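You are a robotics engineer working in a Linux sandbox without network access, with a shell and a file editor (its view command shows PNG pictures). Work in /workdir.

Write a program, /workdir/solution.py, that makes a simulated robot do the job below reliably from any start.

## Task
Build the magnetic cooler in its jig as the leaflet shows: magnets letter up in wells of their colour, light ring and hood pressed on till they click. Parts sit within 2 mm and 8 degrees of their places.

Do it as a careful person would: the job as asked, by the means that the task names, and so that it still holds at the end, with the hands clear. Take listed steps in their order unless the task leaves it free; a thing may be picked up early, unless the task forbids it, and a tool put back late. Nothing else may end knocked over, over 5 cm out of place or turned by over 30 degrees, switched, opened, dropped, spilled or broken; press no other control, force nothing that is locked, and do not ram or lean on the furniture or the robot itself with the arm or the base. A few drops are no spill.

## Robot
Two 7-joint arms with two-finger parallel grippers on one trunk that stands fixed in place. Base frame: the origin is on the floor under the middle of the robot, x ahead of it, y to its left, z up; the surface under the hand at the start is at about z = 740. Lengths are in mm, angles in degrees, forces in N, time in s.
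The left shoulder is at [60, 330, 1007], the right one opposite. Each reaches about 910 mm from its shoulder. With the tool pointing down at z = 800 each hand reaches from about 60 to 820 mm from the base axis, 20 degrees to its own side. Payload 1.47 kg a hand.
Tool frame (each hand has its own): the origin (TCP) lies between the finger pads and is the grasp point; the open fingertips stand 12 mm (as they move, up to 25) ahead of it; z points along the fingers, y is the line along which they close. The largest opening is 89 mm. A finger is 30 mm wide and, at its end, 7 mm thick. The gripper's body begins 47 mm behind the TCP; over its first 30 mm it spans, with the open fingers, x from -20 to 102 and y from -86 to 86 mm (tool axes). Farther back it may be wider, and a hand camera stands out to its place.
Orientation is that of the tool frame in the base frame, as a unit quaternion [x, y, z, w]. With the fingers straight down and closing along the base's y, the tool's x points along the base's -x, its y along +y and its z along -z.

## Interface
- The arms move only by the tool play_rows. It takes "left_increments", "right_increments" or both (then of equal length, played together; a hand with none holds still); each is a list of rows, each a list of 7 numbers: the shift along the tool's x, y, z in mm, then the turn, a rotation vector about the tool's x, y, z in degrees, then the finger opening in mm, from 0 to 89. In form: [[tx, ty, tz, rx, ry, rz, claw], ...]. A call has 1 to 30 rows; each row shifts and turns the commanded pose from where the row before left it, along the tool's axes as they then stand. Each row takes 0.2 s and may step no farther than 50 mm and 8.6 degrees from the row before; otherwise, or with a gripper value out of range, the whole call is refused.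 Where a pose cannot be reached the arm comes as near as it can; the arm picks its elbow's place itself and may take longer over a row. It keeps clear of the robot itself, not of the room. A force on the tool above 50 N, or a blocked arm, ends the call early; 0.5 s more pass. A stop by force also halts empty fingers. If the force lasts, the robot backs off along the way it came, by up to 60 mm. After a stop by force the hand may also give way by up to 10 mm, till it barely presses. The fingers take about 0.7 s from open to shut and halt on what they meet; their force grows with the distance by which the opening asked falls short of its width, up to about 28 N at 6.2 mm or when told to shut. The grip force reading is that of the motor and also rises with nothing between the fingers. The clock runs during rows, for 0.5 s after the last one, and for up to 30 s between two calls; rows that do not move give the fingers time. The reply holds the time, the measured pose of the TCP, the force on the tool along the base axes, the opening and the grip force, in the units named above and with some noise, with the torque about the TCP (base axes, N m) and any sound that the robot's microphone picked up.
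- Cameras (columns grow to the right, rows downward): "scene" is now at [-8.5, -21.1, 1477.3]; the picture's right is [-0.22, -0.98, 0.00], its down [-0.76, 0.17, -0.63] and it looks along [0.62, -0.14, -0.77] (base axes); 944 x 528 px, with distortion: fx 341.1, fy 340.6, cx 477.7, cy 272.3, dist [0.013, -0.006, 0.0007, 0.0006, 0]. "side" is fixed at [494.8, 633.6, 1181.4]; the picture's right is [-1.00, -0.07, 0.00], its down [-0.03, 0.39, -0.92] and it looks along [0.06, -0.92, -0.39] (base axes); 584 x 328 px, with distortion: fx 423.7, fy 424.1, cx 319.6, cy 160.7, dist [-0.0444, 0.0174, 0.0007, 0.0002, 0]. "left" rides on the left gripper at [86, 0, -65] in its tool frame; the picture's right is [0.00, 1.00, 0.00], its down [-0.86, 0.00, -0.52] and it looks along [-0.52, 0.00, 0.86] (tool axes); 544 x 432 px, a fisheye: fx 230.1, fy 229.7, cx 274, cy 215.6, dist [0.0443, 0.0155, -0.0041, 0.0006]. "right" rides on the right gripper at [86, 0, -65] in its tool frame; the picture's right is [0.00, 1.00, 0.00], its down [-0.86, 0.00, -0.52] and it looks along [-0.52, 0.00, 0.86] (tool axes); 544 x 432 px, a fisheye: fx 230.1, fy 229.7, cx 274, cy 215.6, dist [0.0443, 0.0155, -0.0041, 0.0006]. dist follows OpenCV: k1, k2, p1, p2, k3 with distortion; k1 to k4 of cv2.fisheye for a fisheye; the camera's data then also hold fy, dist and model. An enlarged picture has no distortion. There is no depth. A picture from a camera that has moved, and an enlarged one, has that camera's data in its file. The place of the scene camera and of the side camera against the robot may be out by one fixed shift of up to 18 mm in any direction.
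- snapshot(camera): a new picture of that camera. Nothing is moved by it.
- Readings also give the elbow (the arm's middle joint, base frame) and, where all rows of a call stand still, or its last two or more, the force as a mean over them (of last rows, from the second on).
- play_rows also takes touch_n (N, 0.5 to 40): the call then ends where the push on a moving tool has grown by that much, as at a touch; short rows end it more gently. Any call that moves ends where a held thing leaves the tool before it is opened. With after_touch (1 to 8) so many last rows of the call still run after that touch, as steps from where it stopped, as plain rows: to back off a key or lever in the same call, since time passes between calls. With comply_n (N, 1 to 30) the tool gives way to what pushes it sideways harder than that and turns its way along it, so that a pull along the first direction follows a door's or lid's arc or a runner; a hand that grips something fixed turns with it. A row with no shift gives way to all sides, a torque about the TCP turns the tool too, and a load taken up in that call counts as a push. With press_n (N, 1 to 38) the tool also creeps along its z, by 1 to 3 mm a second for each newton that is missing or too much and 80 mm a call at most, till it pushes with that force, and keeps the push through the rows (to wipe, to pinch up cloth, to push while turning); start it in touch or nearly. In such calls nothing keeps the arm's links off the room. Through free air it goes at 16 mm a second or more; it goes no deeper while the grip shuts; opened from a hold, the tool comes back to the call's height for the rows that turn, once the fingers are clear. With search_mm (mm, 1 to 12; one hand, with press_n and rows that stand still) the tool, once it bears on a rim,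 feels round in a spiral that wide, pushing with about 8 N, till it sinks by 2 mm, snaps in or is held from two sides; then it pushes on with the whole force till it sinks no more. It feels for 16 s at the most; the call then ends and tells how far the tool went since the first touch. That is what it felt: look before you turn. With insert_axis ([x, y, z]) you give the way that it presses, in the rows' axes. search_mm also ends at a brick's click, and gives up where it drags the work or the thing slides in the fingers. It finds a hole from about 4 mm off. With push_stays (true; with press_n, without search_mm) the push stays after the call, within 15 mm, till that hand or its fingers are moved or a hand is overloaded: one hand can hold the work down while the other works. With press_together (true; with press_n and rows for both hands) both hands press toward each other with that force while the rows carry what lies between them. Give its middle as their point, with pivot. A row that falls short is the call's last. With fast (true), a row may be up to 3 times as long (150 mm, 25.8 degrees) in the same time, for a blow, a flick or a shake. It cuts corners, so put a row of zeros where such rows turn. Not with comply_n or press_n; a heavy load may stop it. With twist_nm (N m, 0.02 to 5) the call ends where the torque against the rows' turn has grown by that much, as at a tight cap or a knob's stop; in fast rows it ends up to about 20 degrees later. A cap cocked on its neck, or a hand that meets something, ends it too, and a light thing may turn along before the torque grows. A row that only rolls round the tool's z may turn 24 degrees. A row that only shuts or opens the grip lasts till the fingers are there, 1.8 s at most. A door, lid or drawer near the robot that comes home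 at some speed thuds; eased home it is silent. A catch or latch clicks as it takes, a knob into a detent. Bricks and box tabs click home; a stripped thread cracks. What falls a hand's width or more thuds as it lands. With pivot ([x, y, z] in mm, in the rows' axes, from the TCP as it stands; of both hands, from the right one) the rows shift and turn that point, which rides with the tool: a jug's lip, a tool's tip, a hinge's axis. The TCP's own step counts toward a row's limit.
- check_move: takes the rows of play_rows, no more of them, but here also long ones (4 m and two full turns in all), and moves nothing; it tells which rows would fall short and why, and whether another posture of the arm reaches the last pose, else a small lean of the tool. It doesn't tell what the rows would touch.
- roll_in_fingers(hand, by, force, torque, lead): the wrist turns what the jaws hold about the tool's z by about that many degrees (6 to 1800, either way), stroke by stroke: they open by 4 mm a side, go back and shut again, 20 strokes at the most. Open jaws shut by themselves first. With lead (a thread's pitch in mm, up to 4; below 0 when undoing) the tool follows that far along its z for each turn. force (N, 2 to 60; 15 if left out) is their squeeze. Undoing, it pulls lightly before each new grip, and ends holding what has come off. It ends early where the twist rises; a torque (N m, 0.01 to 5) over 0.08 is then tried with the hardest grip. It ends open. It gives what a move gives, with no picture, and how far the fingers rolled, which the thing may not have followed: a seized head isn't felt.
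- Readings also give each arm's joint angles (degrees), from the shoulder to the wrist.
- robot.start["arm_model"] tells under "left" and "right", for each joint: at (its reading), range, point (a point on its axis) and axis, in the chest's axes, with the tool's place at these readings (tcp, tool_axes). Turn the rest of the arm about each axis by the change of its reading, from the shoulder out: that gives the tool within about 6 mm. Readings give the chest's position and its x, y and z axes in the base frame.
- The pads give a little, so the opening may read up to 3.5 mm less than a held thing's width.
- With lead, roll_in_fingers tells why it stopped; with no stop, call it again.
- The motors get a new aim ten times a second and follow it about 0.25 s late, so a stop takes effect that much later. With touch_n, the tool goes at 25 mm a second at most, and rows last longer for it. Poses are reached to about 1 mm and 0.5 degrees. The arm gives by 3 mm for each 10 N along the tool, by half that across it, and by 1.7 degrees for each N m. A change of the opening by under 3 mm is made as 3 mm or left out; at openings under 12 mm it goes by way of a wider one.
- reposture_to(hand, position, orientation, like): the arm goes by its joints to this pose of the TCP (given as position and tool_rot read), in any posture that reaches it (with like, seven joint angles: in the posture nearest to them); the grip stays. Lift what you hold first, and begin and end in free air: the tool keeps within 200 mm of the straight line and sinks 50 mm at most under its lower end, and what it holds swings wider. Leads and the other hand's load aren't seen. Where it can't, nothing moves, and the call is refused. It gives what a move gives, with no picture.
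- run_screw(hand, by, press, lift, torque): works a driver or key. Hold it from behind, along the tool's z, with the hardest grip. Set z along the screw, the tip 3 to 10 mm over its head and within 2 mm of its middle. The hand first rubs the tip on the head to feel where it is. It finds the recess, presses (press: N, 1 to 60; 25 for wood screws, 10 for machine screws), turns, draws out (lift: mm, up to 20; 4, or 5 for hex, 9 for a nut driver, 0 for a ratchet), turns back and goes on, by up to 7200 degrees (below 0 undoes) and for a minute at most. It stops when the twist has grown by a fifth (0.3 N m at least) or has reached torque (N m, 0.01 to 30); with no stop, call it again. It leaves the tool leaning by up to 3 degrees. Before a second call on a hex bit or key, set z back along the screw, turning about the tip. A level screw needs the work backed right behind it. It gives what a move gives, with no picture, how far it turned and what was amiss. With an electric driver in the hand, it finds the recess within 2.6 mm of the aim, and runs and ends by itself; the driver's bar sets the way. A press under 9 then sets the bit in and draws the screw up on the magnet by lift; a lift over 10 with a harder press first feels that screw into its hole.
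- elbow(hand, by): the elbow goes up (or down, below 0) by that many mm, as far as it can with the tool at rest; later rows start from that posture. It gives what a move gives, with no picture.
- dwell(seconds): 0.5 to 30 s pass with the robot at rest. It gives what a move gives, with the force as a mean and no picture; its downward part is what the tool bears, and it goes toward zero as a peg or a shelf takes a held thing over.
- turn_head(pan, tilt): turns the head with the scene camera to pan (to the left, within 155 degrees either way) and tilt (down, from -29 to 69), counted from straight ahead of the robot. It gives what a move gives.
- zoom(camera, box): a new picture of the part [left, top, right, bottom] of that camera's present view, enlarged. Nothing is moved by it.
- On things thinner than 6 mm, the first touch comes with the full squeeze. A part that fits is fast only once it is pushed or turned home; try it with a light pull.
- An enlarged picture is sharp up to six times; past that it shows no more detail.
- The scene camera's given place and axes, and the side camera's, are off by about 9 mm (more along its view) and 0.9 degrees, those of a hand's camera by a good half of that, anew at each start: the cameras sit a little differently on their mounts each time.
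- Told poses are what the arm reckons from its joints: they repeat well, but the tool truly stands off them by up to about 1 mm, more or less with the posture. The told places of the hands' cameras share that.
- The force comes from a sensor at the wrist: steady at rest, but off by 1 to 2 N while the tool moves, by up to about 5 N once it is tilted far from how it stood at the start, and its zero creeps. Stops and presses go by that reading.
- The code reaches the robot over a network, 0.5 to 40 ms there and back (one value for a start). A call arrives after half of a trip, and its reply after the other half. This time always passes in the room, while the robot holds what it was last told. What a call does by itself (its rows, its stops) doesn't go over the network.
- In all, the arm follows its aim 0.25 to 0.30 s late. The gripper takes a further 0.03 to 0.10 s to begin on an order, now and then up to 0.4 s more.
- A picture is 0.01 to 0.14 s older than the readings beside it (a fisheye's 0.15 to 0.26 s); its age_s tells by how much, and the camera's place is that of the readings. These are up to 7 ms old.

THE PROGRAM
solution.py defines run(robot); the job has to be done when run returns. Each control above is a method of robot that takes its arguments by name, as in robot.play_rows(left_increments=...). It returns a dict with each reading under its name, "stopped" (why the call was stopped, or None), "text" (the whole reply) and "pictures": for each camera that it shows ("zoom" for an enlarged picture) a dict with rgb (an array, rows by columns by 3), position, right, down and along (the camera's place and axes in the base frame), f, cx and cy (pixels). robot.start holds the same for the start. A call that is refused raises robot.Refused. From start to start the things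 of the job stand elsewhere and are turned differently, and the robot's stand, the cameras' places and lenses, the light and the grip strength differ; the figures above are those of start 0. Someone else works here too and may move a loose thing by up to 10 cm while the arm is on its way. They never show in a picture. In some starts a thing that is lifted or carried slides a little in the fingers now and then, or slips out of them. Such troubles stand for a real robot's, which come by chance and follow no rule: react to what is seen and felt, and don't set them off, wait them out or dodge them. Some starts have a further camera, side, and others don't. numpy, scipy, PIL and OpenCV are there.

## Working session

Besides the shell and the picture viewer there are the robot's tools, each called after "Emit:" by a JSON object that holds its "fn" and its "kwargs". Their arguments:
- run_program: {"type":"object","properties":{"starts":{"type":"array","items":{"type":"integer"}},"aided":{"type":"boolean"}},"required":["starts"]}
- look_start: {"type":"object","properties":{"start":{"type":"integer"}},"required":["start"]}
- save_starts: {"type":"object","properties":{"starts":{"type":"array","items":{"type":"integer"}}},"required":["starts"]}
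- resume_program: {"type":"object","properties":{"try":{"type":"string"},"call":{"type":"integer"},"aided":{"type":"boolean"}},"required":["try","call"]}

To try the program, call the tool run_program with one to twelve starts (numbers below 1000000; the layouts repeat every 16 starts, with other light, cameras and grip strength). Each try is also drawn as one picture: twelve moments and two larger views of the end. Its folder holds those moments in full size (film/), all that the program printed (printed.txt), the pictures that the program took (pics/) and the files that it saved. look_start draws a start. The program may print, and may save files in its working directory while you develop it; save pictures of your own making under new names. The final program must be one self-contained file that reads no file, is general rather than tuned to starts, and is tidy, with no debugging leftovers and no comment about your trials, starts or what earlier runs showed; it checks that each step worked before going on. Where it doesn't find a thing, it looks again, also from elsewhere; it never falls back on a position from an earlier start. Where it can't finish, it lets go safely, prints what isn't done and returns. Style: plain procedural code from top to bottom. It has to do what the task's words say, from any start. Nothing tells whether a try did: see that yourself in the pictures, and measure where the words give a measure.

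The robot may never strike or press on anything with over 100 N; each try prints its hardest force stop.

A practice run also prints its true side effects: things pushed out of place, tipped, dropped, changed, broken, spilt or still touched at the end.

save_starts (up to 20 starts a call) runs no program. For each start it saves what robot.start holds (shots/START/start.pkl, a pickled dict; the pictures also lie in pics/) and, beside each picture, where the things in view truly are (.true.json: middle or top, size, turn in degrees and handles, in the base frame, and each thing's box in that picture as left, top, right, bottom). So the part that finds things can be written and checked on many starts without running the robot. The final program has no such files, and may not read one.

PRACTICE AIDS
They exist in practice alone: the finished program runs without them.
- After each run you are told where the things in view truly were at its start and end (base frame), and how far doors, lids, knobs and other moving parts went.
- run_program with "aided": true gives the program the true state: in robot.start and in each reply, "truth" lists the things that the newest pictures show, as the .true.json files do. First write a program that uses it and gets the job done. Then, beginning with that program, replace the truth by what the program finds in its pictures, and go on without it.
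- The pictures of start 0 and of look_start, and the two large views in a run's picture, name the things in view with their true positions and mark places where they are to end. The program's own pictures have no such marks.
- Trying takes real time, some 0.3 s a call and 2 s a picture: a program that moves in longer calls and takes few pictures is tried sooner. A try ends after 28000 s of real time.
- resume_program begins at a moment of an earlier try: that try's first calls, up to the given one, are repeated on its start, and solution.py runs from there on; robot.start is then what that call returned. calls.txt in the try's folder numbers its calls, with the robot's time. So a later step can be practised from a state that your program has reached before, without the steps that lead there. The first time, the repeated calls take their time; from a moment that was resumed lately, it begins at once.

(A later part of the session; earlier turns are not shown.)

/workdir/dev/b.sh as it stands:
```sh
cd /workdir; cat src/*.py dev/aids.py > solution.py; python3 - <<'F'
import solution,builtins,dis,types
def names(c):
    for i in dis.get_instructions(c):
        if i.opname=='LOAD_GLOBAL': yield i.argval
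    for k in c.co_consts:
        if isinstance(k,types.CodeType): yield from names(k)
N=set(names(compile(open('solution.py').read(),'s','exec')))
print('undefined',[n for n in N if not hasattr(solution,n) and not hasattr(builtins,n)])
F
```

```bash
cd /workdir && cat src/e_moving.py src/f_finding.py src/g_inspect.py
```

```text
# ---------------------------------------------------------------- moving about

def parts_named(name):
    return [part for part in cell["parts"] if part["name"] == name]


def off_centre(points):
    """How far points lie from the axis of the assembly."""
    return length((points - cell["shell"][:3, 3])[..., :2])


def surroundings(but=None):
    solids = moved(BENCH, cell["pallet"]) + moved(SHELL["solids"], cell["shell"])
    for part in cell["parts"]:
        if part is not but:
            solids += moved(part["model"]["solids"], part["pose"])
    return solids


def obstacles(hand, but=None):
    resting_hand = moved([tube(0, 120, -30, 400)], shift(*rest_pose(other(hand))[:3, 3]))
    return surroundings(but) + moved([NEXT_WORK_PLACE, cell["leaflet"]], cell["pallet"]) + resting_hand


def room(pose, points, solids):
    """The least gap between the posed points and the solids; more than 10 mm is not told apart."""
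    points = to_world(pose, points)
    middles = np.array([solid["pose"][:3, 3] for solid in solids])
    sizes = length(np.array([solid["half"] for solid in solids]))
    near = cdist(middles, points).min(1) < sizes + 10
    return gap(list(itertools.compress(solids, near)), points).min()


def lowest(pose, points):
    return to_world(pose, points)[:, 2].min()


def highest(part):
    return to_world(part["pose"], part["model"]["points"])[:, 2].max()


def within_reach(hand, pose, spare=10):
    return 20 < attitude(hand, pose)[0] < 340 and spare_reach(hand, pose) > spare


def bring_out(hand):
    """One hand works at a time, while the other one rests. With no hand named, both rest."""
    last = cell["working"]
    if last and last != hand:
        travel(last, rest_pose(last))
    cell["working"] = hand


def travel(hand, goal, claw=None):
    """Goes to a pose in the air: straight if that is clear, or else up, across and down, as low as may be."""
    bring_out(hand)
    claw = cell["claw"][hand] if claw is None else claw
    start, load = cell["aim"][hand], cell["held"]
    points = hand_points(round(max(claw, opening_of(hand))))
    if load:
        points = np.concatenate([points, to_world(load["grip"], load["model"]["points"])])
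    else:
        points = np.concatenate([points, hand_points(round(min(claw, opening_of(hand))))])
    solids = obstacles(hand, load)
    middle = to_world(cell["pallet"], -60 * X)
    for inward, height in itertools.product((0, 70, 150), (-99, 36, 50, 65, 150)):
        ends = [shift(z=max(middle[2] + height - lowest(pose, points), 0)) @ pose for pose in (start, goal)]
        across = [shift(*inward * heading(bearing(middle - pose[:3, 3]))) @ pose for pose in ends if inward] + ends[1:]
        poses = way_through(hand, ends[0], across, 12, 12)
        low = length(difference(goal, start)[:2]) > 20 and min(lowest(pose, points) for pose in poses) < middle[2] + 30
        if not low and all(spare_reach(hand, pose) > 0 and room(pose, points, solids) > 3 for pose in poses):
            break
    else:
        raise Trouble(f"the {hand} hand has no clear way")
    if ends[0][2, 3] > start[2, 3] + 1:
        go(hand, ends[0], step=15)
    go(hand, *across, step=30 if load else 45, claw=claw)
    if ends[1][2, 3] > goal[2, 3] + 0.1 and go(hand, goal, step=5, touch=6):
        raise Trouble(f"the {hand} hand met something on its way down")


def view_pose(hand, point, spin, back, height, leans=(0, 10, 20, 30)):
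    """A clear pose, with about that spin, that has the point so far toward the camera and so far ahead of the TCP."""
    solids = obstacles(hand)
    sideways = heading(bearing(point - cell["shoulder"][hand]) - 90)
    options = itertools.product(range(-300, 301, 20), leans, (0, 20, 40))
    for more_spin, lean, more_height in sorted(options, key=lambda option: abs(option[0]) + 3 * option[1] + 2 * option[2]):
        pose = tool_pose(hand, point, spin + more_spin, lean * sideways) @ shift(-back, 0, -height - more_height)
        if 0 < spin + more_spin < 360 and within_reach(hand, pose) and room(pose, hand_points(WIDE), solids) > 9:
            return pose
    raise Trouble(f"the {hand} hand has no room to look")


def look_at(hand, point, radius, spin, back, height):
    travel(hand, view_pose(hand, point, spin, back, height), WIDE)
    return photograph(hand, point, radius)


# ---------------------------------------------------------------- finding things

def top_view(pictures, frame, xs, ys):
    """The pictures laid onto the xy plane of a frame, and the place of each pixel in that frame."""
    places = np.stack(np.broadcast_arrays(xs[:, None], ys, 0.0), -1)
    view = np.zeros(places.shape, np.float32)
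    nearest = np.full(places.shape[:2], np.inf)
    for picture in pictures:
        pixels = project(picture, to_world(frame, places))
        size = np.array(picture["rgb"].shape[1::-1]) - 1
        outward = np.abs(pixels / size - 0.5).max(-1)
        view[outward < nearest] = sample(picture["rgb"], pixels.clip(0, size))[outward < nearest]
        nearest = np.minimum(nearest, outward)
    return view, places


def tinge(rgb, hue):
    """How strong a hue is in each pixel. Red lies at 0, blue at 120, green at 210 and yellow at 280."""
    level = np.log(rgb + 10)
    red, blue = level[..., 0] - level[..., 1], level[..., 2] - level[..., 1]
    cos, sin = heading(hue)[:2].tolist()
    return red * cos + blue * sin - np.abs(blue * cos - red * sin)


def disc(diameter):
    return cv2.getStructuringElement(cv2.MORPH_ELLIPSE, (int(diameter) | 1,) * 2)


def opened(image, diameter):
    """The image without what is bright and narrower than the diameter."""
    return cv2.morphologyEx(image, cv2.MORPH_OPEN, disc(diameter))


def find_pallet():
    """Finds the green pallet with the head's camera, and tells the picture that shows it."""
    lens = cell["lens"]["scene"]
    middle, size = np.array([lens["cx"], lens["cy"]]), np.array(np.shape(lens["rgb"])[1::-1])
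    corners = np.clip(middle + lens["f"] * np.array([[-0.9, -0.6], [0.9, 0.5]]), 0, size)
    for pan, tilt in ((0, 50), (-25, 50), (25, 50), (0, 62), (0, 38)):
        cell["robot"].turn_head(pan=pan, tilt=tilt)
        time.sleep(0.25)
        picture = picture_of(cell["robot"].zoom(camera="scene", box=corners.astype(int).ravel().tolist())["pictures"]["zoom"])
        guesses = []
        for yaw in range(-44, 45, 4):
            frame = shift(z=TABLE_LEVEL + PALLET_THICKNESS) @ turn(yaw * Z)
            view, places = top_view([picture], frame, np.arange(0, 1100, 5), np.arange(-900, 900, 5))
            green = np.log(view + 10) @ [-1, 2, -1]
            contrast = cv2.blur(green, (125, 65)) - cv2.blur(green, (135, 75))
            guesses.append((contrast.max(), frame @ shift(*places.reshape(-1, 3)[contrast.argmax()])))
        contrast, pose = max(guesses, key=lambda guess: guess[0])
        cell["pallet"], seen = refine(PALLET, [picture], pose, LEVEL, blur=8)
        note('pallet', contrast, seen, cell['pallet'][:3, 3], bearing(cell['pallet'][:3, 0]))  #dev
        if contrast > 0.035:
            return picture
    raise Trouble("the pallet can't be found")


def find_leaflet(picture):
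    """The room that the leaflet takes, in the pallet's frame: it leans back from a line behind the pallet."""
    frame = cell["pallet"] @ shift(z=-PALLET_THICKNESS)
    view, places = top_view([picture], frame, np.arange(176, 420, 2), np.arange(-400, 400, 2))
    light = view.min(-1).astype(np.uint8)
    white = opened(cv2.threshold(light, 0, 1, cv2.THRESH_OTSU)[1], 5) > 0
    feet = places[white.argmax(0), np.arange(white.shape[1])][white.any(0)]
    lines = []
    for yaw in range(-25, 26):
        local = to_local(turn(yaw * Z), feet)
        lines += [(local[np.abs(local[:, 0] - depth) < 3], yaw) for depth in local[::10, 0]]
    line, yaw = max(lines, key=lambda entry: len(entry[0]), default=([], 0))
    if len(line) < 60:
        line, yaw = np.array([[190, 0, 0]]), 0
    # It may go on behind something else at either end, up to its whole width.
    first, last = np.percentile(line[:, 1], [3, 97])
    sheet = box((0, 200), (min(first - 15, last - 420), max(last + 15, first + 420)), (0, 330))
    return moved([sheet], turn(yaw * Z) @ shift(line[:, 0].mean() - 8, 0, -PALLET_THICKNESS) @ turn(33 * Y))[0]


def roundness(field, inner, outer):
    """How far the edges between two radii run round each pixel; below zero if they run outward from it."""
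    offsets = np.add.outer(1j * np.arange(-outer, outer + 1), np.arange(-outer, outer + 1))
    band = (np.abs(offsets) >= inner) & (np.abs(offsets) <= outer)
    kernel = band * np.exp(2j * np.angle(offsets)) / band.sum()
    return cv2.filter2D(field.real, -1, kernel.real) + cv2.filter2D(field.imag, -1, kernel.imag)


def likeness(view):
    """How much each square millimetre of a top view, of twice that fineness, looks like the middle of each part."""
    def soft(image, blur):
        return cv2.GaussianBlur(image, (0, 0), blur)

    def blob(image, least, most):
        image = opened(cv2.morphologyEx(image, cv2.MORPH_CLOSE, disc(5)), least)
        return soft(image - opened(image, most), least / 2)

    def coloured(name, least, most):
        return blob(np.maximum(tinge(small, PARTS[name]["hue"]), 0), least, most)

    small = soft(view, 2)[::2, ::2]
    level = np.log(small + 10)
    field = edge_field(edges_in(np.log(view + 10) * 100), 0.5)
    rim, face = roundness(field, 48, 64)[::2, ::2], roundness(field, 14, 42)[::2, ::2]
    busy = soft(np.abs(field)[::2, ::2], 8)
    # The green pallet and the blue table both lack red.
    red = level[..., 0] - level.max(-1)
    grey = np.clip(4 * (red - np.median(red)), 0, 1)
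    unprinted = opened(np.log(soft(view, 0.8).min(-1) + 10), 19)[::2, ::2]
    return {"ring fan": coloured("ring fan", 24, 61),
            "grille hood": soft(opened(grey, 47), 20) / 2 + busy / 2 + face,
            "light ring": rim,
            "heat sink": blob(grey, 21, 61) * busy + np.maximum(-face, 0) / 3,
            "red magnet": coloured("red magnet", 7, 25),
            "blue magnet": coloured("blue magnet", 7, 25),
            "copper block": coloured("copper block", 13, 35),
            "cooling tile": blob(unprinted, 11, 25)}


def overview(wander):
    """Pictures of each half of the pallet, taken from high above by the hand on that side."""
    views = {}
    for hand, side in sorted(zip(HANDS, (1, -1)), key=lambda pair: pair[0] != cell["working"]):
        point = to_world(cell["pallet"], [0, side * 215, 0] + cell["dice"].uniform(-wander, wander, 3) * (X + Y))
        travel(hand, view_pose(hand, point, (side * 90 - bearing(point - cell["shoulder"][hand])) % 360, 0, 275), WIDE)
        views[hand] = [photograph(hand, to_world(cell["pallet"], np.array([x, side * y, 0])), 120)
                       for x in (-105, 105) for y in (60, 275)]
    return views


def survey(views):
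    """Notes where the loose parts are."""
    for hand, picture in [(hand, picture) for hand in HANDS for picture in views[hand]]:
        picture["pose"] = picture["tool"] @ cell["mount"][hand]
    frame, halves = cell["pallet"] @ shift(z=8), []
    for hand, side in zip(HANDS, (1, -1)):
        view, places = top_view(views[hand], frame, np.arange(-230, 230, 0.5), side * 170 + np.arange(-230, 230, 0.5))
        places = places[::2, ::2]
        weight = (side * places[..., 1] > -12) * np.clip(2 - gap(PALLET["solids"], places) / 30, 0.3, 1)
        weight *= gap([NEXT_WORK_PLACE, cell["leaflet"]], places - PALLET_THICKNESS * Z) > 8
        places = to_world(frame, places)
        halves.append((likeness(view), weight, places, views[hand][0]["pose"][:3, 3]))
    cell["parts"] = [part for part in cell["parts"] if part["fitted"]]
    taken = [(part["pose"][:3, 3], part["model"]["width"]) for part in cell["parts"]]
    for name in halves[0][0]:
        model = PARTS[name]
        for _ in range(model.get("count", 1) - len(parts_named(name))):
            peaks = []
            for scores, weight, places, eye in halves:
                score = scores[name] * weight * (1 - 0.7 * (off_centre(places) < 45 + model["width"] / 2))
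                for point, width in taken:
                    score *= 1 - 0.9 * (length((places - point)[..., :2]) < (width + model["width"]) / 2)
                for point in cell["misses"][name]:
                    score *= 1 - 0.5 * (length((places - point)[..., :2]) < model["width"] / 2 + 12)
                peaks.append((score.max(), places.reshape(-1, 3)[score.argmax()], eye))
            _, point, eye = max(peaks, key=lambda peak: peak[0])
            taken.append((point, model["width"]))
            beside = gap(PALLET["solids"], to_local(frame, point)) > 2
            top = cell["pallet"][2, 3] - beside * PALLET_THICKNESS + model["height"]
            point = eye + (point - eye) * (eye[2] - top) / (eye[2] - point[2])
            cell["parts"].append(dict(name=name, model=model, pose=shift(*point - model["height"] / 2 * Z),
                                      fitted=False, presses=0))
            found(name, _, point, halves, taken)  #dev


# ---------------------------------------------------------------- close looks

def solve_mount(hand, sightings, level_doubt):
    """Sets the camera's mount and the shell's pose so that all sightings of the shell agree."""
    shell = cell["shell"]

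    def misfit(numbers):
        mount = NOMINAL_MOUNT @ nudged(np.eye(4), numbers)
        errors = [difference(tool @ mount @ seen, nudged(shell, numbers[6:])) / 0.3 for tool, seen in sightings]
        return np.r_[np.ravel(errors), numbers / [5, 5, 8, 0.5, 0.5, 0.5, 30, 30, level_doubt, 0.05, 0.05, 10]]

    result = least_squares(misfit, np.zeros(12), loss="soft_l1", f_scale=2)
    cell["mount"][hand] = NOMINAL_MOUNT @ nudged(np.eye(4), result.x)
    cell["shell"] = nudged(shell, result.x[6:])
    note('mount', hand, result.x, np.abs(result.fun).max())  #dev


def feel_jig(hand):
    """The level of the jig's top, felt with the fingertips."""
    middle = cell["shell"][:3, 3]
    away = bearing(middle - cell["shoulder"][hand])
    points = hand_points(14)
    poses = [tool_pose(hand, middle - 47 * heading(away), attitude(hand, rest_pose(hand))[0], lean * heading(away - 90))
             for lean in range(0, 40, 2)]
    pose = next((pose for pose in poses if within_reach(hand, shift(z=60) @ pose)), None)
    if pose is None:
        raise Trouble(f"the {hand} hand doesn't reach the jig")
    pose = shift(*pose[:3, 3] - to_world(pose, tip_reach(14) * Z)) @ pose
    travel(hand, shift(z=24) @ pose, 14)
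    for depth, step in ((20, 2.0), (5, 0.5)):
        if not go(hand, shift(z=-depth) @ pose, step=step, touch=2.5):
            raise Trouble("the jig isn't where it was seen")
        level, pose = lowest(measured(hand), points), cell["aim"][hand]
        note('touch', hand, level)  #dev
        go(hand, shift(z=2.5) @ pose)
    return level


def calibrate(hand):
    """Finds out how the hand's camera sits, from views all round the shell and a touch on the jig."""
    sightings = []
    for spin, back, height in ((320, 80, 120), (320, 0, 70), (230, 0, 65), (140, 0, 65), (140, 70, 80), (230, 70, 110)):
        shell = cell["shell"]
        picture = look_at(hand, shell[:3, 3], 36 if sightings else 55, spin if hand == "right" else 360 - spin, back, height)
        shifts = lattice(10, 1, (-4, 0, 4)) if len(sightings) > 2 else lattice(24, 1, range(-16, 17, 4))
        pose, seen = best_fit(SHELL, [picture], [shell], shifts, (5, 5, 5, 1, 1, 5), tries=3)
        note('cal', hand, seen)  #dev
        if seen > 0.35:
            sightings.append((picture["tool"], inverse(picture["pose"]) @ pose))
            solve_mount(hand, sightings, 1)
    if len(sightings) < 4:
        raise Trouble("the shell isn't where it was seen")
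    cell["shell"] = put_at(cell["shell"], [*cell["shell"][:2, 3], feel_jig(hand)])
    solve_mount(hand, sightings, 0.03)
    cell["pallet"] = put_at(cell["pallet"], cell["shell"][:3, 3]) @ shift(*-SHELL_PLACE[:3, 3])


def sight_assembly(pictures, level_doubt):
    """Notes where the assembly stands, since it has some play in the jig. Tells how much higher than noted it looks."""
    pieces = [dict(model=SHELL, pose=cell["shell"])] + [part for part in cell["parts"] if part["fitted"]]
    fronts = [[solid for part in cell["parts"] if part is not piece for solid in moved(part["model"]["solids"], part["pose"])]
              + (moved(SHELL["solids"], cell["shell"]) if piece is not pieces[0] else []) for piece in pieces]

    def motion(x, y, z, yaw):
        return nudged(cell["shell"], np.array([x, y, z, 0, 0, yaw])) @ inverse(cell["shell"])

    def scene(numbers):
        views = [dict(picture, pose=inverse(motion(*numbers)) @ picture["pose"]) for picture in pictures]
        return [(view, piece["model"], piece["pose"], front) for view in views for piece, front in zip(pieces, fronts)]

    (x, y, z, yaw), seen = settle(scene, (1.5, 1.5, level_doubt, 2), narrowing(0.9))
    note('  assembly', seen, np.array([x, y, z, yaw]))  #dev
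    peek(pictures[-1:], SHELL, motion(x, y, z, yaw) @ cell['shell'], moved(fronts[0], motion(x, y, z, yaw)), 'assembly')  #dev
    if seen < 0.2:
        return 0.0
    for piece in pieces:
        piece["pose"] = motion(x, y, 0, yaw) @ piece["pose"]
    cell["shell"] = pieces[0]["pose"]
    return z


def resting_poses(model, point, tilts):
    """The ways in which a part may rest at the pallet's level with those tilts."""
    poses, looks = [], model["looks"]
    for tilt in tilts:
        ways = np.linspace(0, 360, max(1, round(36 * np.sin(np.radians(tilt)))), endpoint=False)
        spins = [0]
        if looks and (tilt % 180 == 0 or looks < 90):
            spins = np.linspace(0, looks, max(3, looks // 10), endpoint=False)
        elif looks:
            spins = (-10, 0, 10)
        for way, spin in itertools.product(ways, spins):
            pose = turn(way * Z) @ turn(tilt * X) @ turn(spin * Z)
            poses.append(put_at(pose, [*point[:2], cell["pallet"][2, 3] - lowest(pose, model["points"])]))
    return poses


def facing(pose, picture):
    """The angle under which a picture shows a part's top."""
    return angle_between(pose[:3, 2], picture["pose"][:3, 3] - pose[:3, 3])


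def top_is_marked(model, pose, picture, others):
    """Whether the face taken for the top shows a letter or a pocket; None if it is hidden."""
    points = lattice(12, 0.25)
    points = to_world(pose, points[gap(model["solids"], points) < (-0.9 if model["looks"] else -1.05)] + model["height"] / 2 * Z)
    points = points[~hidden([*others, *picture["fingers"]], points, picture["pose"][:3, 3])]
    if facing(pose, picture) > 66 or len(points) < 6 * model["width"] ** 2:
        return None
    slopes = [length(sample(slope, project(picture, points)[None])) for slope in picture["slopes"]]
    note('marked', facing(pose, picture), np.percentile(np.hypot(*slopes), 96) / picture["grain"])  #dev
    return np.percentile(np.hypot(*slopes), 96) > 4 * picture["grain"]


def right_way_up(hand, part, pose, pictures):
    """A magnet and the block have the same outline either way up; the marks on their top tell."""
    model, others = part["model"], surroundings(part)
    both = [pose, pose @ turn(180 * X)]
    for side in [*both, None]:
        for picture, guess in itertools.product(pictures[::-1], (0, 1)):
            marked = top_is_marked(model, both[guess], picture, others)
            if marked is not None:
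                return both[guess if marked else 1 - guess]
        if side is not None:
            spin = (bearing(-side[:3, 2]) - bearing(pose[:3, 3] - cell["shoulder"][hand])) % 360
            pictures.append(look_at(hand, pose[:3, 3], 20, spin, -30, 55))
    raise Trouble(f"can't see which way up the {part['name']} lies")


def has_its_colour(model, pose, pictures):
    if "hue" not in model:
        return True
    colours = [sample(picture["rgb"], project(picture, to_world(pose, 0.8 * model["points"]))[None]) for picture in pictures]
    note('colour', np.percentile(tinge(np.array(colours), model["hue"]), 75))  #dev
    return np.percentile(tinge(np.array(colours), model["hue"]), 75) > 0.08


def inspect(hand, part, luck):
    """Measures a part's pose from two close views. Tells the pictures if it is there."""
    model, point, others = part["model"], part["pose"][:3, 3], surroundings(part)
    reach, pictures = 8 + model["width"] / 3, []
    middle, radius = point, model["width"] / 2 + reach + 3
    if off_centre(point) < 27:
        middle, radius = np.r_[cell["shell"][:2, 3], point[2]], 38
    spin = attitude(hand, cell["aim"][hand])[0] + luck * cell["dice"].uniform(-70, 70)
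    for back, height in ((86, 70), (0, 60)):
        pictures.append(look_at(hand, middle, radius, spin, back, height))
        spin = attitude(hand, cell["aim"][hand])[0]
    fits = [best_fit(model, pictures, [part["pose"]], lattice(3, 0.75, np.arange(-3, 4)), FREE, others, 2)]
    foot = lowest(part["pose"], model["points"]) - cell["pallet"][2, 3]
    levels = [-PALLET_THICKNESS, 0, POST_HEIGHT]
    if off_centre(point) < 50:
        reach, levels = 9, np.arange(JIG_HEIGHT, max(foot, JIG_HEIGHT + model["seat"]) + 10, 1.5)[-14:]
    for tilts in ([0], range(10, 91, 10) if model["width"] < 20 else range(8, 50, 8)):
        if max(seen for _, seen in fits) < 0.85 * model["shows"]:
            fits.append(best_fit(model, pictures, resting_poses(model, point, tilts),
                                 lattice(reach, model["step"], levels), FREE, others, 3 + len(tilts)))
    pose, seen = max(fits, key=lambda fit: fit[1])
    note('inspect', hand, part['name'], np.array([f[1] for f in fits]), pose[:3, 3], tilt_of(pose), truth(pose))  #dev
    peek(pictures, model, pose, others, part['name'])  #dev
    if seen < 0.6 * model["shows"] or not has_its_colour(model, pose, pictures):
        return None
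    if model.get("marked"):
        pose, _ = refine(model, pictures, right_way_up(hand, part, pose, pictures), FREE, others)
    part["pose"] = pose
    return pictures


def check_fitted(pictures, lift):
    """Takes back the parts that no longer sit right; a finger that brushes one can leave it wedged aslant."""
    for part in cell["parts"]:
        model, seat, others = part["model"], shift(z=lift) @ part["pose"], surroundings(part)
        if part["fitted"]:
            leaning = [nudged(seat, np.r_[0.6 * heading(way - 90) + 1.2 * Z, 14 * heading(way)]) for way in range(0, 360, 45)]
            pose, seen = refine(model, pictures, seat, FREE, others, 0.4)
            if seen < 0.8 * model["shows"]:
                pose, seen = best_fit(model, pictures, [seat, *leaning], lattice(0.7, 0.7), FREE, others, 3)
            note('  fitted', part['name'], seen, difference(pose, seat)[:3], tilt_of(pose))  #dev
            if tilt_of(pose) > 6 or seen < 0.35 * model["shows"]:
                part.update(fitted=False, presses=0)
```

```bash
cd /workdir && cat src/h_handling.py src/i_run.py dev/aids.py
```

```text
# ---------------------------------------------------------------- choosing a grasp

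def grasps(part, holds, pitches):
    """Ways to hold a part: the part's pose in the tool frame, and its width between the fingers."""
    model, pose = part["model"], part["pose"]
    if model["looks"] == 90:
        yaws = np.arange(0, 360, 90)
    else:
        level_line = np.cross(Z, pose[:3, 2]) if tilt_of(pose) % 180 > 8 else cell["pallet"][:3, 0]
        yaws = bearing(level_line @ pose[:3, :3]) + np.arange(0, 360, 15)
    sides = [(turn(yaw * Z), model["width"]) for yaw in yaws]
    sides += [(turn(yaws[0] * Z) @ turn(way * X), model["height"]) for way in (-90, 90) if len(pitches) > 1]
    for (side, width), pitch in itertools.product(sides, pitches):
        centred = shift(z=model["band"] - model["height"] / 2) @ side @ DOWN @ turn(pitch * Y)
        axes = (pose @ centred)[2]
        if axes[2] < -0.72 and abs(axes[1]) < 0.3:
            for offset, level in holds:
                yield inverse(centred @ shift(-offset, 0, model["band"] - level - tip_reach(width))), width


def grasp_is_clear(hand, part, grip, width, slack, solids):
    tool = part["pose"] @ inverse(grip)
    margin = slack - 1
    return (within_reach(hand, tool, 14)
            and room(tool, hand_points(width, margin), solids) > 0.5
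            and all(room(tool @ shift(z=-back), hand_points(width + 2 * slack, margin), solids) > 0.5 for back in (0, 8, 20)))


def obstacles_round(hand, part):
    """The obstacles, set level with what the part rests on, since the arm's told level wanders a little."""
    foot = lowest(part["pose"], part["model"]["points"]) - cell["pallet"][2, 3]
    error = wrapped(foot, PALLET_THICKNESS)
    return moved(obstacles(hand, part), shift(z=error if abs(error) < 1.5 and foot < 14 else 0))


def free_seats(part):
    """The poses in which a part may end."""
    model, shell = part["model"], cell["shell"]
    places = {"red magnet": WELLS[0::2], "blue magnet": WELLS[1::2]}.get(part["name"], [np.zeros(3)])
    seats = [shell @ shift(*place + (model["seat"] + model["height"] / 2) * Z) for place in places]
    taken = [each["pose"][:3, 3] for each in cell["parts"] if each["fitted"] and each["name"] == part["name"]]
    return [seat @ turn(yaw * Z) for seat in seats if all(length(seat[:3, 3] - point) > 5 for point in taken)
            for yaw in range(0, 360, model["looks"] or 15)]


def best_seat(hand, part, grip, solids):
    """The seat that suits this grip best, if the fingers have room at any."""
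    model, options = part["model"], []
    spin = attitude(hand, part["pose"] @ inverse(grip))[0]
    for seat in free_seats(part):
        tool = shift(z=model.get("drops", -0.7) + 0.7) @ seat @ inverse(grip)
        if within_reach(hand, tool, 8):
            last_spin = attitude(hand, tool)[0]
            options.append((abs(last_spin - spin) + 3 * max(abs(last_spin - 180) - 100, 0), seat, tool))
    for _, seat, tool in sorted(options, key=lambda option: option[0]):
        if room(tool, hand_points(model["width"] + 3), solids) > 0.3:
            return seat
    return None


def plan_fitting(hand, part, luck):
    """A grasp with which this hand can take the part straight to its seat."""
    model, solids, built = part["model"], obstacles_round(hand, part), obstacles(hand, part)
    spin = attitude(hand, cell["aim"][hand])[0]

    def cost(grasp):
        tool = part["pose"] @ inverse(grasp[0])
        return abs(attitude(hand, tool)[0] - spin) + 300 * abs(tool[2, 1]) + 100 * luck * cell["dice"].random()

    for slack, hold in itertools.product((4, 2), model["holds"]):
        for grip, width in sorted(grasps(part, [hold], [0]), key=cost):
            if grasp_is_clear(hand, part, grip, width, slack, solids):
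                if not model["looks"]:
                    squared = turn(-bearing(grip[1]) * Z + 90 * Z)
                    part["pose"], grip = part["pose"] @ inverse(squared), grip @ inverse(squared)
                seat = best_seat(hand, part, grip, built)
                if seat is not None:
                    return dict(grip=grip, width=width, slack=slack, seat=seat)
                break
    return None


def free_spots(hand, part):
    """Places on the pallet with room to put a part down, the handiest first."""
    spots = to_world(cell["pallet"], np.array(list(itertools.product(range(-90, 61, 15), range(-225, 226, 15), [2.0]))))
    solids = surroundings(part)[len(BENCH):] + moved(MAGNET_SEATS, cell["pallet"])
    space = gap(solids, spots) - part["model"]["width"] / 2
    distances = [length(spots[:, :2] - cell["shoulder"][each][:2]) for each in (hand, other(hand))]
    cost = (length(spots - cell["shell"][:3, 3]) / 10 + length(spots - part["pose"][:3, 3]) / 20 - np.minimum(space, 50)
            + np.maximum(distances[0] - 660, 0) + np.maximum(distances[1] - 660, 0) / 3)
    return [spots[index] - 2 * Z for index in np.argsort(cost) if space[index] > 12]


def place_to_put_down(hand, part, tool, grip, width, pitch):
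    """The tool's pose as it sets the part on a free spot, with that pitch."""
    points = np.concatenate([to_world(grip, part["model"]["points"]), hand_points(width)])
    solids, side = obstacles(hand, part), 1 if hand == "right" else -1
    for spot, spin in itertools.product(free_spots(hand, part)[:32:4], (45, 0, -45, 90, -90)):
        last = tool_pose(hand, spot, 180 + side * spin) @ turn(pitch * Y)
        last = shift(*(spot - (last @ grip)[:3, 3])[:2], spot[2] - lowest(last, points)) @ last
        if (within_reach(hand, last) and room(shift(z=4) @ last, hand_points(width + 10, 5), solids) > 1
                and can_follow(hand, [tool, last])):
            return last
    return None


def plan_moving(hand, part, luck):
    """A grasp and a place to put the part down, as near to upright as one move can get it."""
    model, solids = part["model"], obstacles_round(hand, part)
    levels = [level for level in model["band"] + np.arange(-5.4, 3) if level < model["height"] - 3.2]
    pitches = np.arange(-30, 66, 5)
    attitudes = np.array([DOWN @ turn(pitch * Y) for pitch in pitches])
    options = []
    for grip, width in grasps(part, list(itertools.product((0, -9, 9, -12, 12), levels)), range(0, 360, 10)):
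        tool = part["pose"] @ inverse(grip)
        tilts = np.degrees(np.arccos(np.clip(attitudes[:, 2, :3] @ grip[:3, 2], -1, 1)))
        feet, tips = ((attitudes[:, 2, :3] @ points.T).min(1) for points in (to_world(grip, model["points"]), hand_points(width)))
        falls = np.maximum(feet - tips + 0.7, 0)
        # Let go with a small tilt, a part rights itself; with a large one it ends on its side or on its head.
        costs = np.where(tilts < 36, tilts, np.where(tilts < 122, 150 + abs(tilts - 90), 500 - tilts)) + 12 * falls + abs(pitches) / 4
        bite = tip_reach(width) - to_world(grip, (model["band"] - model["height"] / 2) * Z)[2]
        cost = (costs.min() + angle_between(tool[:3, 2], -Z) / 3 + 80 * abs(tool[2, 1]) + abs(grip[0, 3]) / 2
                + 1.3 * (5.4 - bite) ** 2 + 20 * luck * cell["dice"].random())
        options += [(cost + 25 * (slack < 4), grip, width, slack, pitches[costs.argmin()]) for slack in (4, 2)]
    clear = (option for option in sorted(options, key=lambda option: option[0]) if grasp_is_clear(hand, part, *option[1:4], solids))
    for _, grip, width, slack, pitch in itertools.islice(clear, 40):
        tool = part["pose"] @ inverse(grip)
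        last = place_to_put_down(hand, part, tool, grip, width, pitch) if can_follow(hand, [tool]) else None
        if last is not None:
            note('plan_moving', _, grip[:3, 3], width, slack, pitch, attitude(hand, tool), tilt_of(last @ grip))  #dev
            return dict(grip=grip, width=width, slack=slack, last=last)
    return None


# ---------------------------------------------------------------- handling

def pick(hand, part, plan):
    model, grip, width = part["model"], plan["grip"], plan["width"]
    back = tip_reach(width) - to_world(grip, model["points"])[:, 2].min() + 7
    travel(hand, part["pose"] @ inverse(grip) @ shift(z=-back), width + 2 * plan["slack"])
    picture = photograph(hand, part["pose"][:3, 3], model["width"] / 2 + 8)
    pose, seen = refine(model, [picture], part["pose"], (1, 1, 0.05, 0.1, 0.1, 0.3), surroundings(part))
    note('pick', hand, part['name'], seen, difference(pose, part['pose']), grip[:3, 3], attitude(hand, cell['aim'][hand]))  #dev
    peek([picture], model, pose, surroundings(part), 'pick')  #dev
    if seen < 0.3:
        raise Trouble(f"the {part['name']} is no longer there")
    tool = pose @ inverse(grip)
    if not go(hand, tool @ shift(z=-5), tool, step=2.5, touch=3):
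        steady(hand, tool)
    if length(difference(tool, measured(hand))[:3]) > 1.5:
        raise Trouble(f"the fingers didn't get round the {part['name']}")
    part["grip"] = inverse(measured(hand)) @ pose
    part["grip"][1, 3] = grip[1, 3]
    cell["held"], cell["snapped"], part["presses"] = part, False, 0
    set_fingers(hand, width - SQUEEZE)
    note('  closed', opening_of(hand), cell['reply'][hand + '_grip_force'], force_on(hand))  #dev
    check_hold(hand)


def is_holding(hand):
    return opening_of(hand) > cell["claw"][hand] + 2.2


def check_hold(hand):
    if not is_holding(hand):
        raise Trouble(f"the {cell['held']['name']} isn't in the fingers")


def let_go(hand, slack):
    part, cell["held"] = cell["held"], None
    part["pose"] = measured(hand) @ part["grip"]
    set_fingers(hand, min(round(opening_of(hand) + 2 * slack), WIDE))
    go(hand, shift(z=part["model"]["height"] + 4) @ cell["aim"][hand], step=6)


def put_down(hand, last):
    travel(hand, shift(z=14) @ last)
    check_hold(hand)
    go(hand, shift(z=-2) @ last, step=1.2, touch=3)
    let_go(hand, 5)


def take_aim(hand, part, seat):
    """The tool's pose with the part in its seat, from a picture of the held part over the assembly."""
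    check_hold(hand)
    model, middle = part["model"], cell["shell"][:3, 3]
    rise = (measured(hand) @ part["grip"])[2, 3] - middle[2]
    picture = photograph(hand, middle + rise / 2 * Z, 33 + rise / 3)
    tool, seat = picture["tool"], inverse(cell["shell"]) @ seat
    part["pose"], seen = refine(model, [picture], tool @ part["grip"], (1, 0.5, 0.15, 0.3, 3, 1), axes=tool[:3, :3])
    slide = difference(inverse(tool) @ part["pose"], part["grip"])
    note('  held', seen, slide, opening_of(hand))  #dev
    peek([picture], model, part['pose'], (), 'held')  #dev
    if seen < 0.55 * model["shows"] or length(slide[:3]) > 1.8 or length(slide[3:5]) > 7:
        raise Trouble(f"the {part['name']} has slid in the fingers")
    part["grip"] = inverse(tool) @ part["pose"]
    sight_assembly([picture], 0.1)
    return cell["shell"] @ seat @ inverse(part["grip"])


def feel_in(hand, level, caught, reach, force):
    """Lowers the hand to about that level. Where it bears on a rim, it feels round till it sinks. Tells whether it did."""
    unloaded, last = force_on(hand), np.zeros(3)
    bear_down(hand, 4, level - 1.5, unloaded)
    low = max(level + caught, measured(hand)[2, 3] - 0.75)
    o = [measured(hand)[2, 3] - level]  #dev
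    for corner in (X, X + Y, Y - X, -X - Y, X - Y, X, 0 * X):
        if reach and measured(hand)[2, 3] > low:
            creep(hand, reach * cell["shell"][:3, :3] @ (corner - last))
            last = corner
            o += [measured(hand)[2, 3] - level]  #dev
    bear_down(hand, 5, level - 1.5, unloaded)
    sunk = measured(hand)[2, 3] < low
    o += [measured(hand)[2, 3] - level]  #dev
    if sunk:
        bear_down(hand, force, level - 1 - force / 12, unloaded)
    note('  feel_in', np.array(o), sunk, measured(hand)[2, 3] - level, force_on(hand) - unloaded, opening_of(hand))  #dev
    return sunk


def insert(hand, part, seat):
    model = part["model"]
    top = max(highest(each) for each in [dict(model=SHELL, pose=cell["shell"], fitted=True), *cell["parts"]] if each["fitted"])
    hover = top + 5 - lowest(seat, model["points"])
    travel(hand, shift(z=hover + 6) @ seat @ inverse(part["grip"]))
    checkpoint('insert ' + part['name'], seat=seat)  #dev
    seat, way = inverse(cell["shell"]) @ seat, 1 if attitude(hand, cell["aim"][hand])[0] < 180 else -1
    # The heat sink's square socket is hidden under it, so each turn that looks the same is tried.
    yaws = [*range(0, model["keyed"], model["looks"])] if "keyed" in model else [0]
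    for count, yaw in enumerate(yaws + yaws[::-1] * ("keyed" in model)):
        turned = cell["shell"] @ seat @ turn(way * yaw * Z)
        go(hand, shift(z=hover) @ turned @ inverse(part["grip"]), step=3, touch=4)
        goal = take_aim(hand, part, turned)
        for height in (hover - 2, model["rim"] + 2.5)[hover < model["rim"] + 7:]:
            go(hand, shift(z=height) @ goal, step=1.5, touch=4)
            steady(hand, shift(z=height) @ goal)
        sunk = feel_in(hand, goal[2, 3], model["caught"], model["feels"] * (1 + 0.7 * (count >= len(yaws))), 5)
        note('  insert', part['name'], yaw, difference(measured(hand), goal), truth(goal @ part['grip'], hand))  #dev
        if sunk or "keyed" not in model:
            let_go(hand, 1.5)
            return
        creep(hand, 5 * Z)
    parts_named("cooling tile")[0]["fitted"] = False
    raise Trouble(f"the {part['name']} doesn't go onto the tile")


def press(hand, part, seat):
    """Pushes on the top of a part that is nearly in its seat."""
    model, solids = part["model"], obstacles(hand, part)
    opening, spin = model.get("pressed", 2), attitude(hand, cell["aim"][hand])[0] + 60 * part["presses"]
    middle = to_world(seat, (model["height"] / 2 + tip_reach(opening)) * Z)
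    part["presses"] += 1
    options = itertools.product(lattice(4, 2), range(25, 340, 5))
    tools = (tool_pose(hand, middle + offset, each)
             for offset, each in sorted(options, key=lambda option: 50 * length(option[0]) + abs(wrapped(option[1] - spin))))
    tool = next((tool for tool in tools
                 if within_reach(hand, tool, 8) and room(shift(z=1) @ tool, hand_points(opening), solids) > 0.9), None)
    if tool is None:
        raise Trouble(f"the fingers have no room over the {part['name']}")
    above = shift(z=highest(part) + 4 - lowest(tool, hand_points(opening))) @ tool
    travel(hand, shift(z=5) @ above, opening)
    go(hand, above, step=1.5, touch=4)
    steady(hand, above)
    if "pressed" in model:
        feel_in(hand, tool[2, 3], model["caught"] + 0.3, model["feels"], 42)
    else:
        feel_in(hand, tool[2, 3], 0.6, 1.4, 9)
    creep(hand, (3 + GIVE * max(force_on(hand)[2], 0)) * Z)
    go(hand, shift(z=12) @ cell["aim"][hand], step=6)


# ---------------------------------------------------------------- the job

def choose_hand(part, setbacks):
    """The hand that reaches both the part and the jig best. After a setback the other one has a go."""
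    def distance(hand, pose):
        return length(pose[:2, 3] - cell["shoulder"][hand][:2])

    def cost(hand):
        farthest = max(distance(hand, part["pose"]), distance(hand, cell["shell"]))
        return farthest - 60 * (hand == cell["working"]) if farthest < 700 else 1000 + distance(hand, part["pose"])

    best = min(HANDS, key=cost)
    return other(best) if setbacks % 3 == 2 and distance(other(best), part["pose"]) < 760 else best


def advance(name, setbacks):
    """Looks closely at a loose part of that name, and does the next thing that it needs."""
    part = min((part for part in parts_named(name) if not part["fitted"]), key=lambda part: off_centre(part["pose"][:3, 3]))
    model, hand, luck = part["model"], choose_hand(part, setbacks), min(setbacks, 2)
    pictures = inspect(hand, part, luck)
    if not pictures:
        cell["misses"][name].append(part["pose"][:3, 3])
        survey(overview(35 * luck))
        raise Trouble(f"the {name} wasn't where it was last seen")
    if off_centre(part["pose"][:3, 3]) < 27:
        lift = sight_assembly(pictures[:2], 1)
        seat = min(free_seats(part), key=lambda seat: length(difference(part["pose"], seat) * [9, 9, 9, 1, 1, 1]))
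        error = difference(part["pose"], shift(z=lift) @ seat)
        aside, tilt, twist = length(error[:2]), tilt_of(part["pose"]), abs(error[5]) * (model["looks"] == 90)
        note('AT SEAT', name, error, cell['snapped'])  #dev
        if "pressed" in model:
            home = error[2] < 1.2 if cell["snapped"] else error[2] < 0.5 and part["presses"] > 2
            presses = 99 if error[2] < 2.5 else 2
        else:
            home, presses = error[2] < min(0.5 * model["rim"], 1.1) + 0.25 * luck, 2
        if home and aside < 1.5 and tilt < 3 + luck and twist < 5:
            if not parts_named("light ring")[0]["fitted"] and model["width"] < 20:
                check_fitted(pictures[:2], lift)
            part.update(fitted=True, pose=seat @ turn(error[5] * Z))
            return
        if aside < 3.5 and tilt < 28 and twist < 6 and part["presses"] < presses:
            press(hand, part, seat)
            return
    plan = plan_fitting(hand, part, luck) or plan_moving(hand, part, luck)
    if not plan:
        raise Trouble(f"the {hand} hand can't get at the {name}")
    pick(hand, part, plan)
    if "seat" in plan:
        insert(hand, part, plan["seat"])
    else:
        put_down(hand, plan["last"])


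def get_clear():
    """After a step that went wrong: sets down what is still held, and lifts the hand."""
    hand, part = cell["working"], cell["held"]
    if not hand:
        return
    play(hand, still_rows(hand, 2))
    cell["aim"][hand] = measured(hand)
    if part and is_holding(hand):
        with contextlib.suppress(Trouble):
            last = place_to_put_down(hand, part, measured(hand), part["grip"], round(opening_of(hand)), 0)
            if last is not None:
                put_down(hand, last)
    if cell["held"] and is_holding(hand):
        with contextlib.suppress(Trouble):
            go(hand, put_at(cell["aim"][hand], [*measured(hand)[:2, 3], TABLE_LEVEL]), step=2, touch=3)
        let_go(hand, 2)
    elif cell["held"]:
        point = (measured(hand) @ part["grip"])[:3, 3]
        level = cell["pallet"][2, 3] + JIG_HEIGHT * (off_centre(point) < 50) + part["model"]["height"] / 2
        cell["held"], part["pose"] = None, put_at(part["pose"], [*point[:2], min(point[2], level)])
    go(hand, shift(z=20) @ cell["aim"][hand], step=6)


def wake_up(robot):
    start = robot.start
    cell.clear()
    cell.update(robot=robot, reply=start, lens=start["pictures"], dice=np.random.default_rng(0), working=None, held=None,
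                snapped=False, parts=[], misses={name: [] for name in PARTS},
                mount=dict.fromkeys(HANDS, NOMINAL_MOUNT), claw=dict.fromkeys(HANDS, WIDE))
    cell["aim"] = {hand: measured(hand) for hand in HANDS}
    cell["shoulder"] = {hand: start["chest position"] + np.array(start["arm_model"][hand]["point"][0]) @ start["chest axes"]
                        for hand in HANDS}


def look_round(setbacks):
    """Finds the work place, sets up the cameras and finds the parts."""
    bring_out(None)
    for hand in HANDS:
        reposture(hand, rest_pose(hand))
    cell["leaflet"] = find_leaflet(find_pallet())
    cell["shell"] = cell["pallet"] @ SHELL_PLACE
    views = overview(20 * min(setbacks, 2))
    cell["pallet"], _ = refine(PALLET, views["left"] + views["right"], cell["pallet"], LEVEL, blur=14)
    note('pallet', _, cell['pallet'][:3, 3], bearing(cell['pallet'][:3, 0]))  #dev
    cell["shell"] = cell["pallet"] @ SHELL_PLACE
    for hand in HANDS[::-1]:
        calibrate(hand)
    survey(views)


def still_to_do():
    """The steps that are left, in the leaflet's order."""
    missing = {name: model.get("count", 1) - sum(part["fitted"] for part in parts_named(name)) for name, model in PARTS.items()}
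    return [name for name in PARTS for _ in range(missing[name])]


def run(robot):
    wake_up(robot)
    fewest, tries, setbacks = len(still_to_do()), 0, 0
    while still_to_do() and tries < 24:
        try:
            if cell["parts"]:
                checkpoint(still_to_do()[0])  #dev
                advance(still_to_do()[0], setbacks + tries // 6)
            else:
                look_round(setbacks)
        except (Trouble, robot.Refused) as trouble:
            print(f"Setback: {trouble}.")
            note('TROUBLE', trouble)  #dev
            setbacks += 1
            with contextlib.suppress(Trouble, robot.Refused):
                get_clear()
        tries += 1
        if len(still_to_do()) < fewest:
            fewest, tries, setbacks = len(still_to_do()), 0, 0
    with contextlib.suppress(Trouble, robot.Refused):
        bring_out(None)
    print("Not done: " + ", ".join(still_to_do()) + "." if still_to_do() else "The cooler is built.")


np.set_printoptions(precision=2,suppress=True,linewidth=250)
_log=open('log.txt','w',buffering=1);_n=[0];_truth={}
def note(*a):
    print(f"{cell['reply'].get('time',0):6.1f}",*[round(float(x),2) if isinstance(x,(float,np.floating)) else x for x in a],file=_log)
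def truth(pose,hand=None):
    if 'truth' not in cell['robot'].start: return ''
    T=[t for t in cell['robot'].snapshot(camera=hand or cell['working'])['truth'] if 'centre' in t and t['name'] not in('cooler shell','cooler pallet')]
    if not T: return 'no truth'
    t=min(T,key=lambda t:length(t['centre']-pose[:3,3]))
    return f"TRUE {t['name']} {t['centre']} T{t['tilt']} Y{t['yaw']} {t['foot_top_z']}"
def peek(pictures,model,pose,others,tag,size=360):
    for pic in pictures:
        P,n=traced(pic,model,pose,others)
        im=(255*(pic['rgb']/255)**.7).astype(np.uint8)
        if len(P)>2:
            uv=project(pic,to_world(pose,P))
            s=size/(np.ptp(uv,axis=0).max()*1.1+40);lo=(uv.min(0)+uv.max(0))/2-size/s/2
            im=cv2.warpAffine(im,np.array([[s,0,-lo[0]*s],[0,s,-lo[1]*s]]),(size,size),flags=cv2.INTER_CUBIC)
            for u in (uv-lo)*s: cv2.circle(im,tuple(np.round(u*8).astype(int)),7,(255,0,255),-1,cv2.LINE_AA,3)
        else: im=cv2.resize(im,(size,size))
        cv2.putText(im,f"{cell['reply']['time']:.0f} {tag}",(3,14),0,.5,(255,255,0),1,cv2.LINE_AA)
        _n[0]+=1;cv2.imwrite(f"k{int(cell['reply']['time']):04d}_{_n[0]:03d}_{tag.split()[-1]}.jpg",im[:,:,::-1])
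def heard(options):
    r=cell['reply'];x=[l for l in r['text'].split('\n') if not l.startswith(('time','left_','right_','chest','head','truth')) and l.strip()]
    x=[l for l in x if not any(k in l for k in('as much as was asked','joints allow','stops so far'))];options={k:v for k,v in options.items() if k!='insert_axis'}
    if x: note('   TEXT',options,' | '.join(x)[:400])
def checkpoint(tag,**more):
    import pickle
    c={k:v for k,v in cell.items() if k not in('robot','reply','lens')}
    c['lens']={h:dict(l,rgb=np.zeros(np.shape(l['rgb'])[:2]+(0,))) for h,l in cell['lens'].items()}
    cell['reply']=cell['robot'].dwell(seconds=.5)
    pickle.dump((c,more,cell['reply']['time']),open(f"c{int(cell['reply']['time']):04d}_{tag.replace(' ','_')}.pkl",'wb'))
def found(n,s,p,halves,taken):
    o=''
    if len(parts_named(n))==PARTS[n].get('count',1):
        o='/%.2f'%max((sc[n]*w*(off_centre(pl)>45+PARTS[n]['width']/2)*np.all([length((pl-q)[...,:2])>(wd+PARTS[n]['width'])/2 for q,wd in taken],0)).max() for sc,w,pl,_ in halves)
    note('found',n,f'{s:.2f}{o}',p.round())
```

```bash
cd /workdir && bash dev/b.sh; nproc; cat dev/res.py dev/sub.py dev/off.py dev/mont.py
```

```text
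undefined []
2
"""res.py RUN START TAG SCRIPT [k]: builds solution.py that resumes from a checkpoint"""
import sys,glob,pickle,base64,zlib
run,start,tag,script=sys.argv[1:5];k=int(sys.argv[5]) if len(sys.argv)>5 else 0
d=f'/workdir/runs/{int(run):03d}_start{start}'
f=[f for f in sorted(glob.glob(d+'/c*.pkl')) if f.split('/')[-1][6:-4]==tag or f.split('/')[-1][1:5]==tag][k]
b=open(f,'rb').read();t=pickle.loads(b)[2]
call=[l.split()[0] for l in open(d+'/calls.txt') if 'dwell' in l and abs(float(l.split()[1])-t)<.15]
src=''.join(open(g).read() for g in sorted(glob.glob('/workdir/src/*.py'))+['/workdir/dev/aids.py'])
src+=f'''
def restore(robot):
    import pickle,base64,zlib
    c,more,_=pickle.loads(zlib.decompress(base64.b64decode({base64.b64encode(zlib.compress(b))!r})))
    cell.update(c,robot=robot,reply=robot.start,snapped=False)
    for p in cell['parts']: p['model']=PARTS[p['name']]
    return more
'''+open(f'/workdir/dev/{script}.py').read()
open('/workdir/solution.py','w').write(src);compile(src,'s','exec');print(f,'call',call)
def sub(f,a,b):
    f='/workdir/src/'+f if '/' not in f else f
    s=open(f).read(); assert s.count(a)==1,(f,a,s.count(a)); open(f,'w').write(s.replace(a,b))
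def func(f,name,new):
    import re
    f='/workdir/src/'+f; s=open(f).read()
    m=re.search(r'^def '+name+r'\(.*?(?=^\S|\Z)'.replace('.*?','[^\n]*\n.*?'),s,re.S|re.M); assert m,name
    tail='\n\n\n' if m.end()<len(s) else '\n'
    open(f,'w').write(s[:m.start()]+(new.strip('\n')+tail if new else '')+s[m.end():])
import glob,json,time,pickle,sys
for f in sorted(glob.glob('/workdir/src/*.py')): exec(compile(open(f).read(),f,'exec'))
np.set_printoptions(precision=2,suppress=True,linewidth=200)
cell.update(mount={h:NOMINAL_MOUNT for h in HANDS},reply={'left_opening':88,'right_opening':88})
def raw(f):
    d=json.load(open(f[:-4]+'.json')); d['rgb']=cv2.imread(f)[:,:,::-1].copy();return d
def zooms(run): return sorted(glob.glob(f'/workdir/runs/{run:03d}_*/pics/*zoom.png'))
def show(pic,model,pose,size=600,others=(),pad=10,gamma=.7):
    P,n=traced(pic,model,pose,others)
    if len(P)<2: return cv2.resize(pic['rgb'].astype(np.uint8),(size,size))[:,:,::-1].copy()
    uv=project(pic,to_world(pose,P))
    s=size/(np.ptp(uv,axis=0).max()+2*pad);lo=(uv.min(0)+uv.max(0))/2-size/s/2
    im=cv2.warpAffine((255*(pic['rgb']/255)**gamma).astype(np.uint8),np.array([[s,0,-lo[0]*s],[0,s,-lo[1]*s]]),(size,size),flags=cv2.INTER_CUBIC)
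    for u in (uv-lo)*s: cv2.circle(im,tuple(np.round(u*8).astype(int)),8,(255,0,255),-1,cv2.LINE_AA,3)
    return im[:,:,::-1].copy()
def sheet(ims,cols,f='/tmp/a.png'):
    ims=list(ims)
    while len(ims)%cols: ims.append(ims[0]*0)
    cv2.imwrite(f,np.vstack([np.hstack(ims[i:i+cols]) for i in range(0,len(ims),cols)]))
import re
def load(run,start=None):
    d=glob.glob(f'/workdir/runs/{run:03d}_start{"*" if start is None else start}')[0];L=open(d+'/log.txt').read().split('\n')
    for l in L:
        m=re.search(r'mount (\w+) \[(.*)\]',l)
        if m: cell['mount'][m[1]]=NOMINAL_MOUNT@nudged(np.eye(4),np.array(m[2].split(),float))
    T=np.array([float(l.split()[1]) for l in open(d+'/calls.txt') if 'zoom' in l]);F=sorted(glob.glob(d+'/pics/*zoom.png'),key=lambda f:int(f.split('/')[-1].split('_')[0]))
    def pic(t,h,k=0,o=88):
        cell['reply'][h+'_opening']=o;return picture_of(raw(F[np.searchsorted(T,t)+k]),h)
    return L,pic
def note(*a): pass
def peek(*a): pass
def truth(*a): return ''
def state(run,start,tag,k=0):
    f=[f for f in sorted(glob.glob(f'/workdir/runs/{run:03d}_start{start}/c*.pkl')) if tag in(f.split('/')[-1][6:-4],f.split('/')[-1][1:5])][k]
    c,more,_=pickle.load(open(f,'rb'));cell.update(c)
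    for p in cell['parts']: p['model']=PARTS[p['name']]
    return more
import sys,cv2,numpy as np
out=sys.argv[1];cols=int(sys.argv[2]);w=int(sys.argv[3]);fs=sys.argv[4:]
ims=[]
for f in fs:
    im=cv2.imread(f);s=w/im.shape[1]
    im=cv2.resize(im,None,fx=s,fy=s,interpolation=cv2.INTER_AREA if s<1 else cv2.INTER_CUBIC)[:,:w]
    cv2.putText(im,f.split('/')[-1][:-4],(3,12),0,.4,(0,255,255),1);ims.append(im)
H=max(i.shape[0] for i in ims)
ims=[np.pad(i,((0,H-i.shape[0]),(0,w-i.shape[1]),(0,0))) for i in ims]
while len(ims)%cols:ims.append(ims[0]*0)
cv2.imwrite(out,np.vstack([np.hstack(ims[i:i+cols]) for i in range(0,len(ims),cols)]))
```

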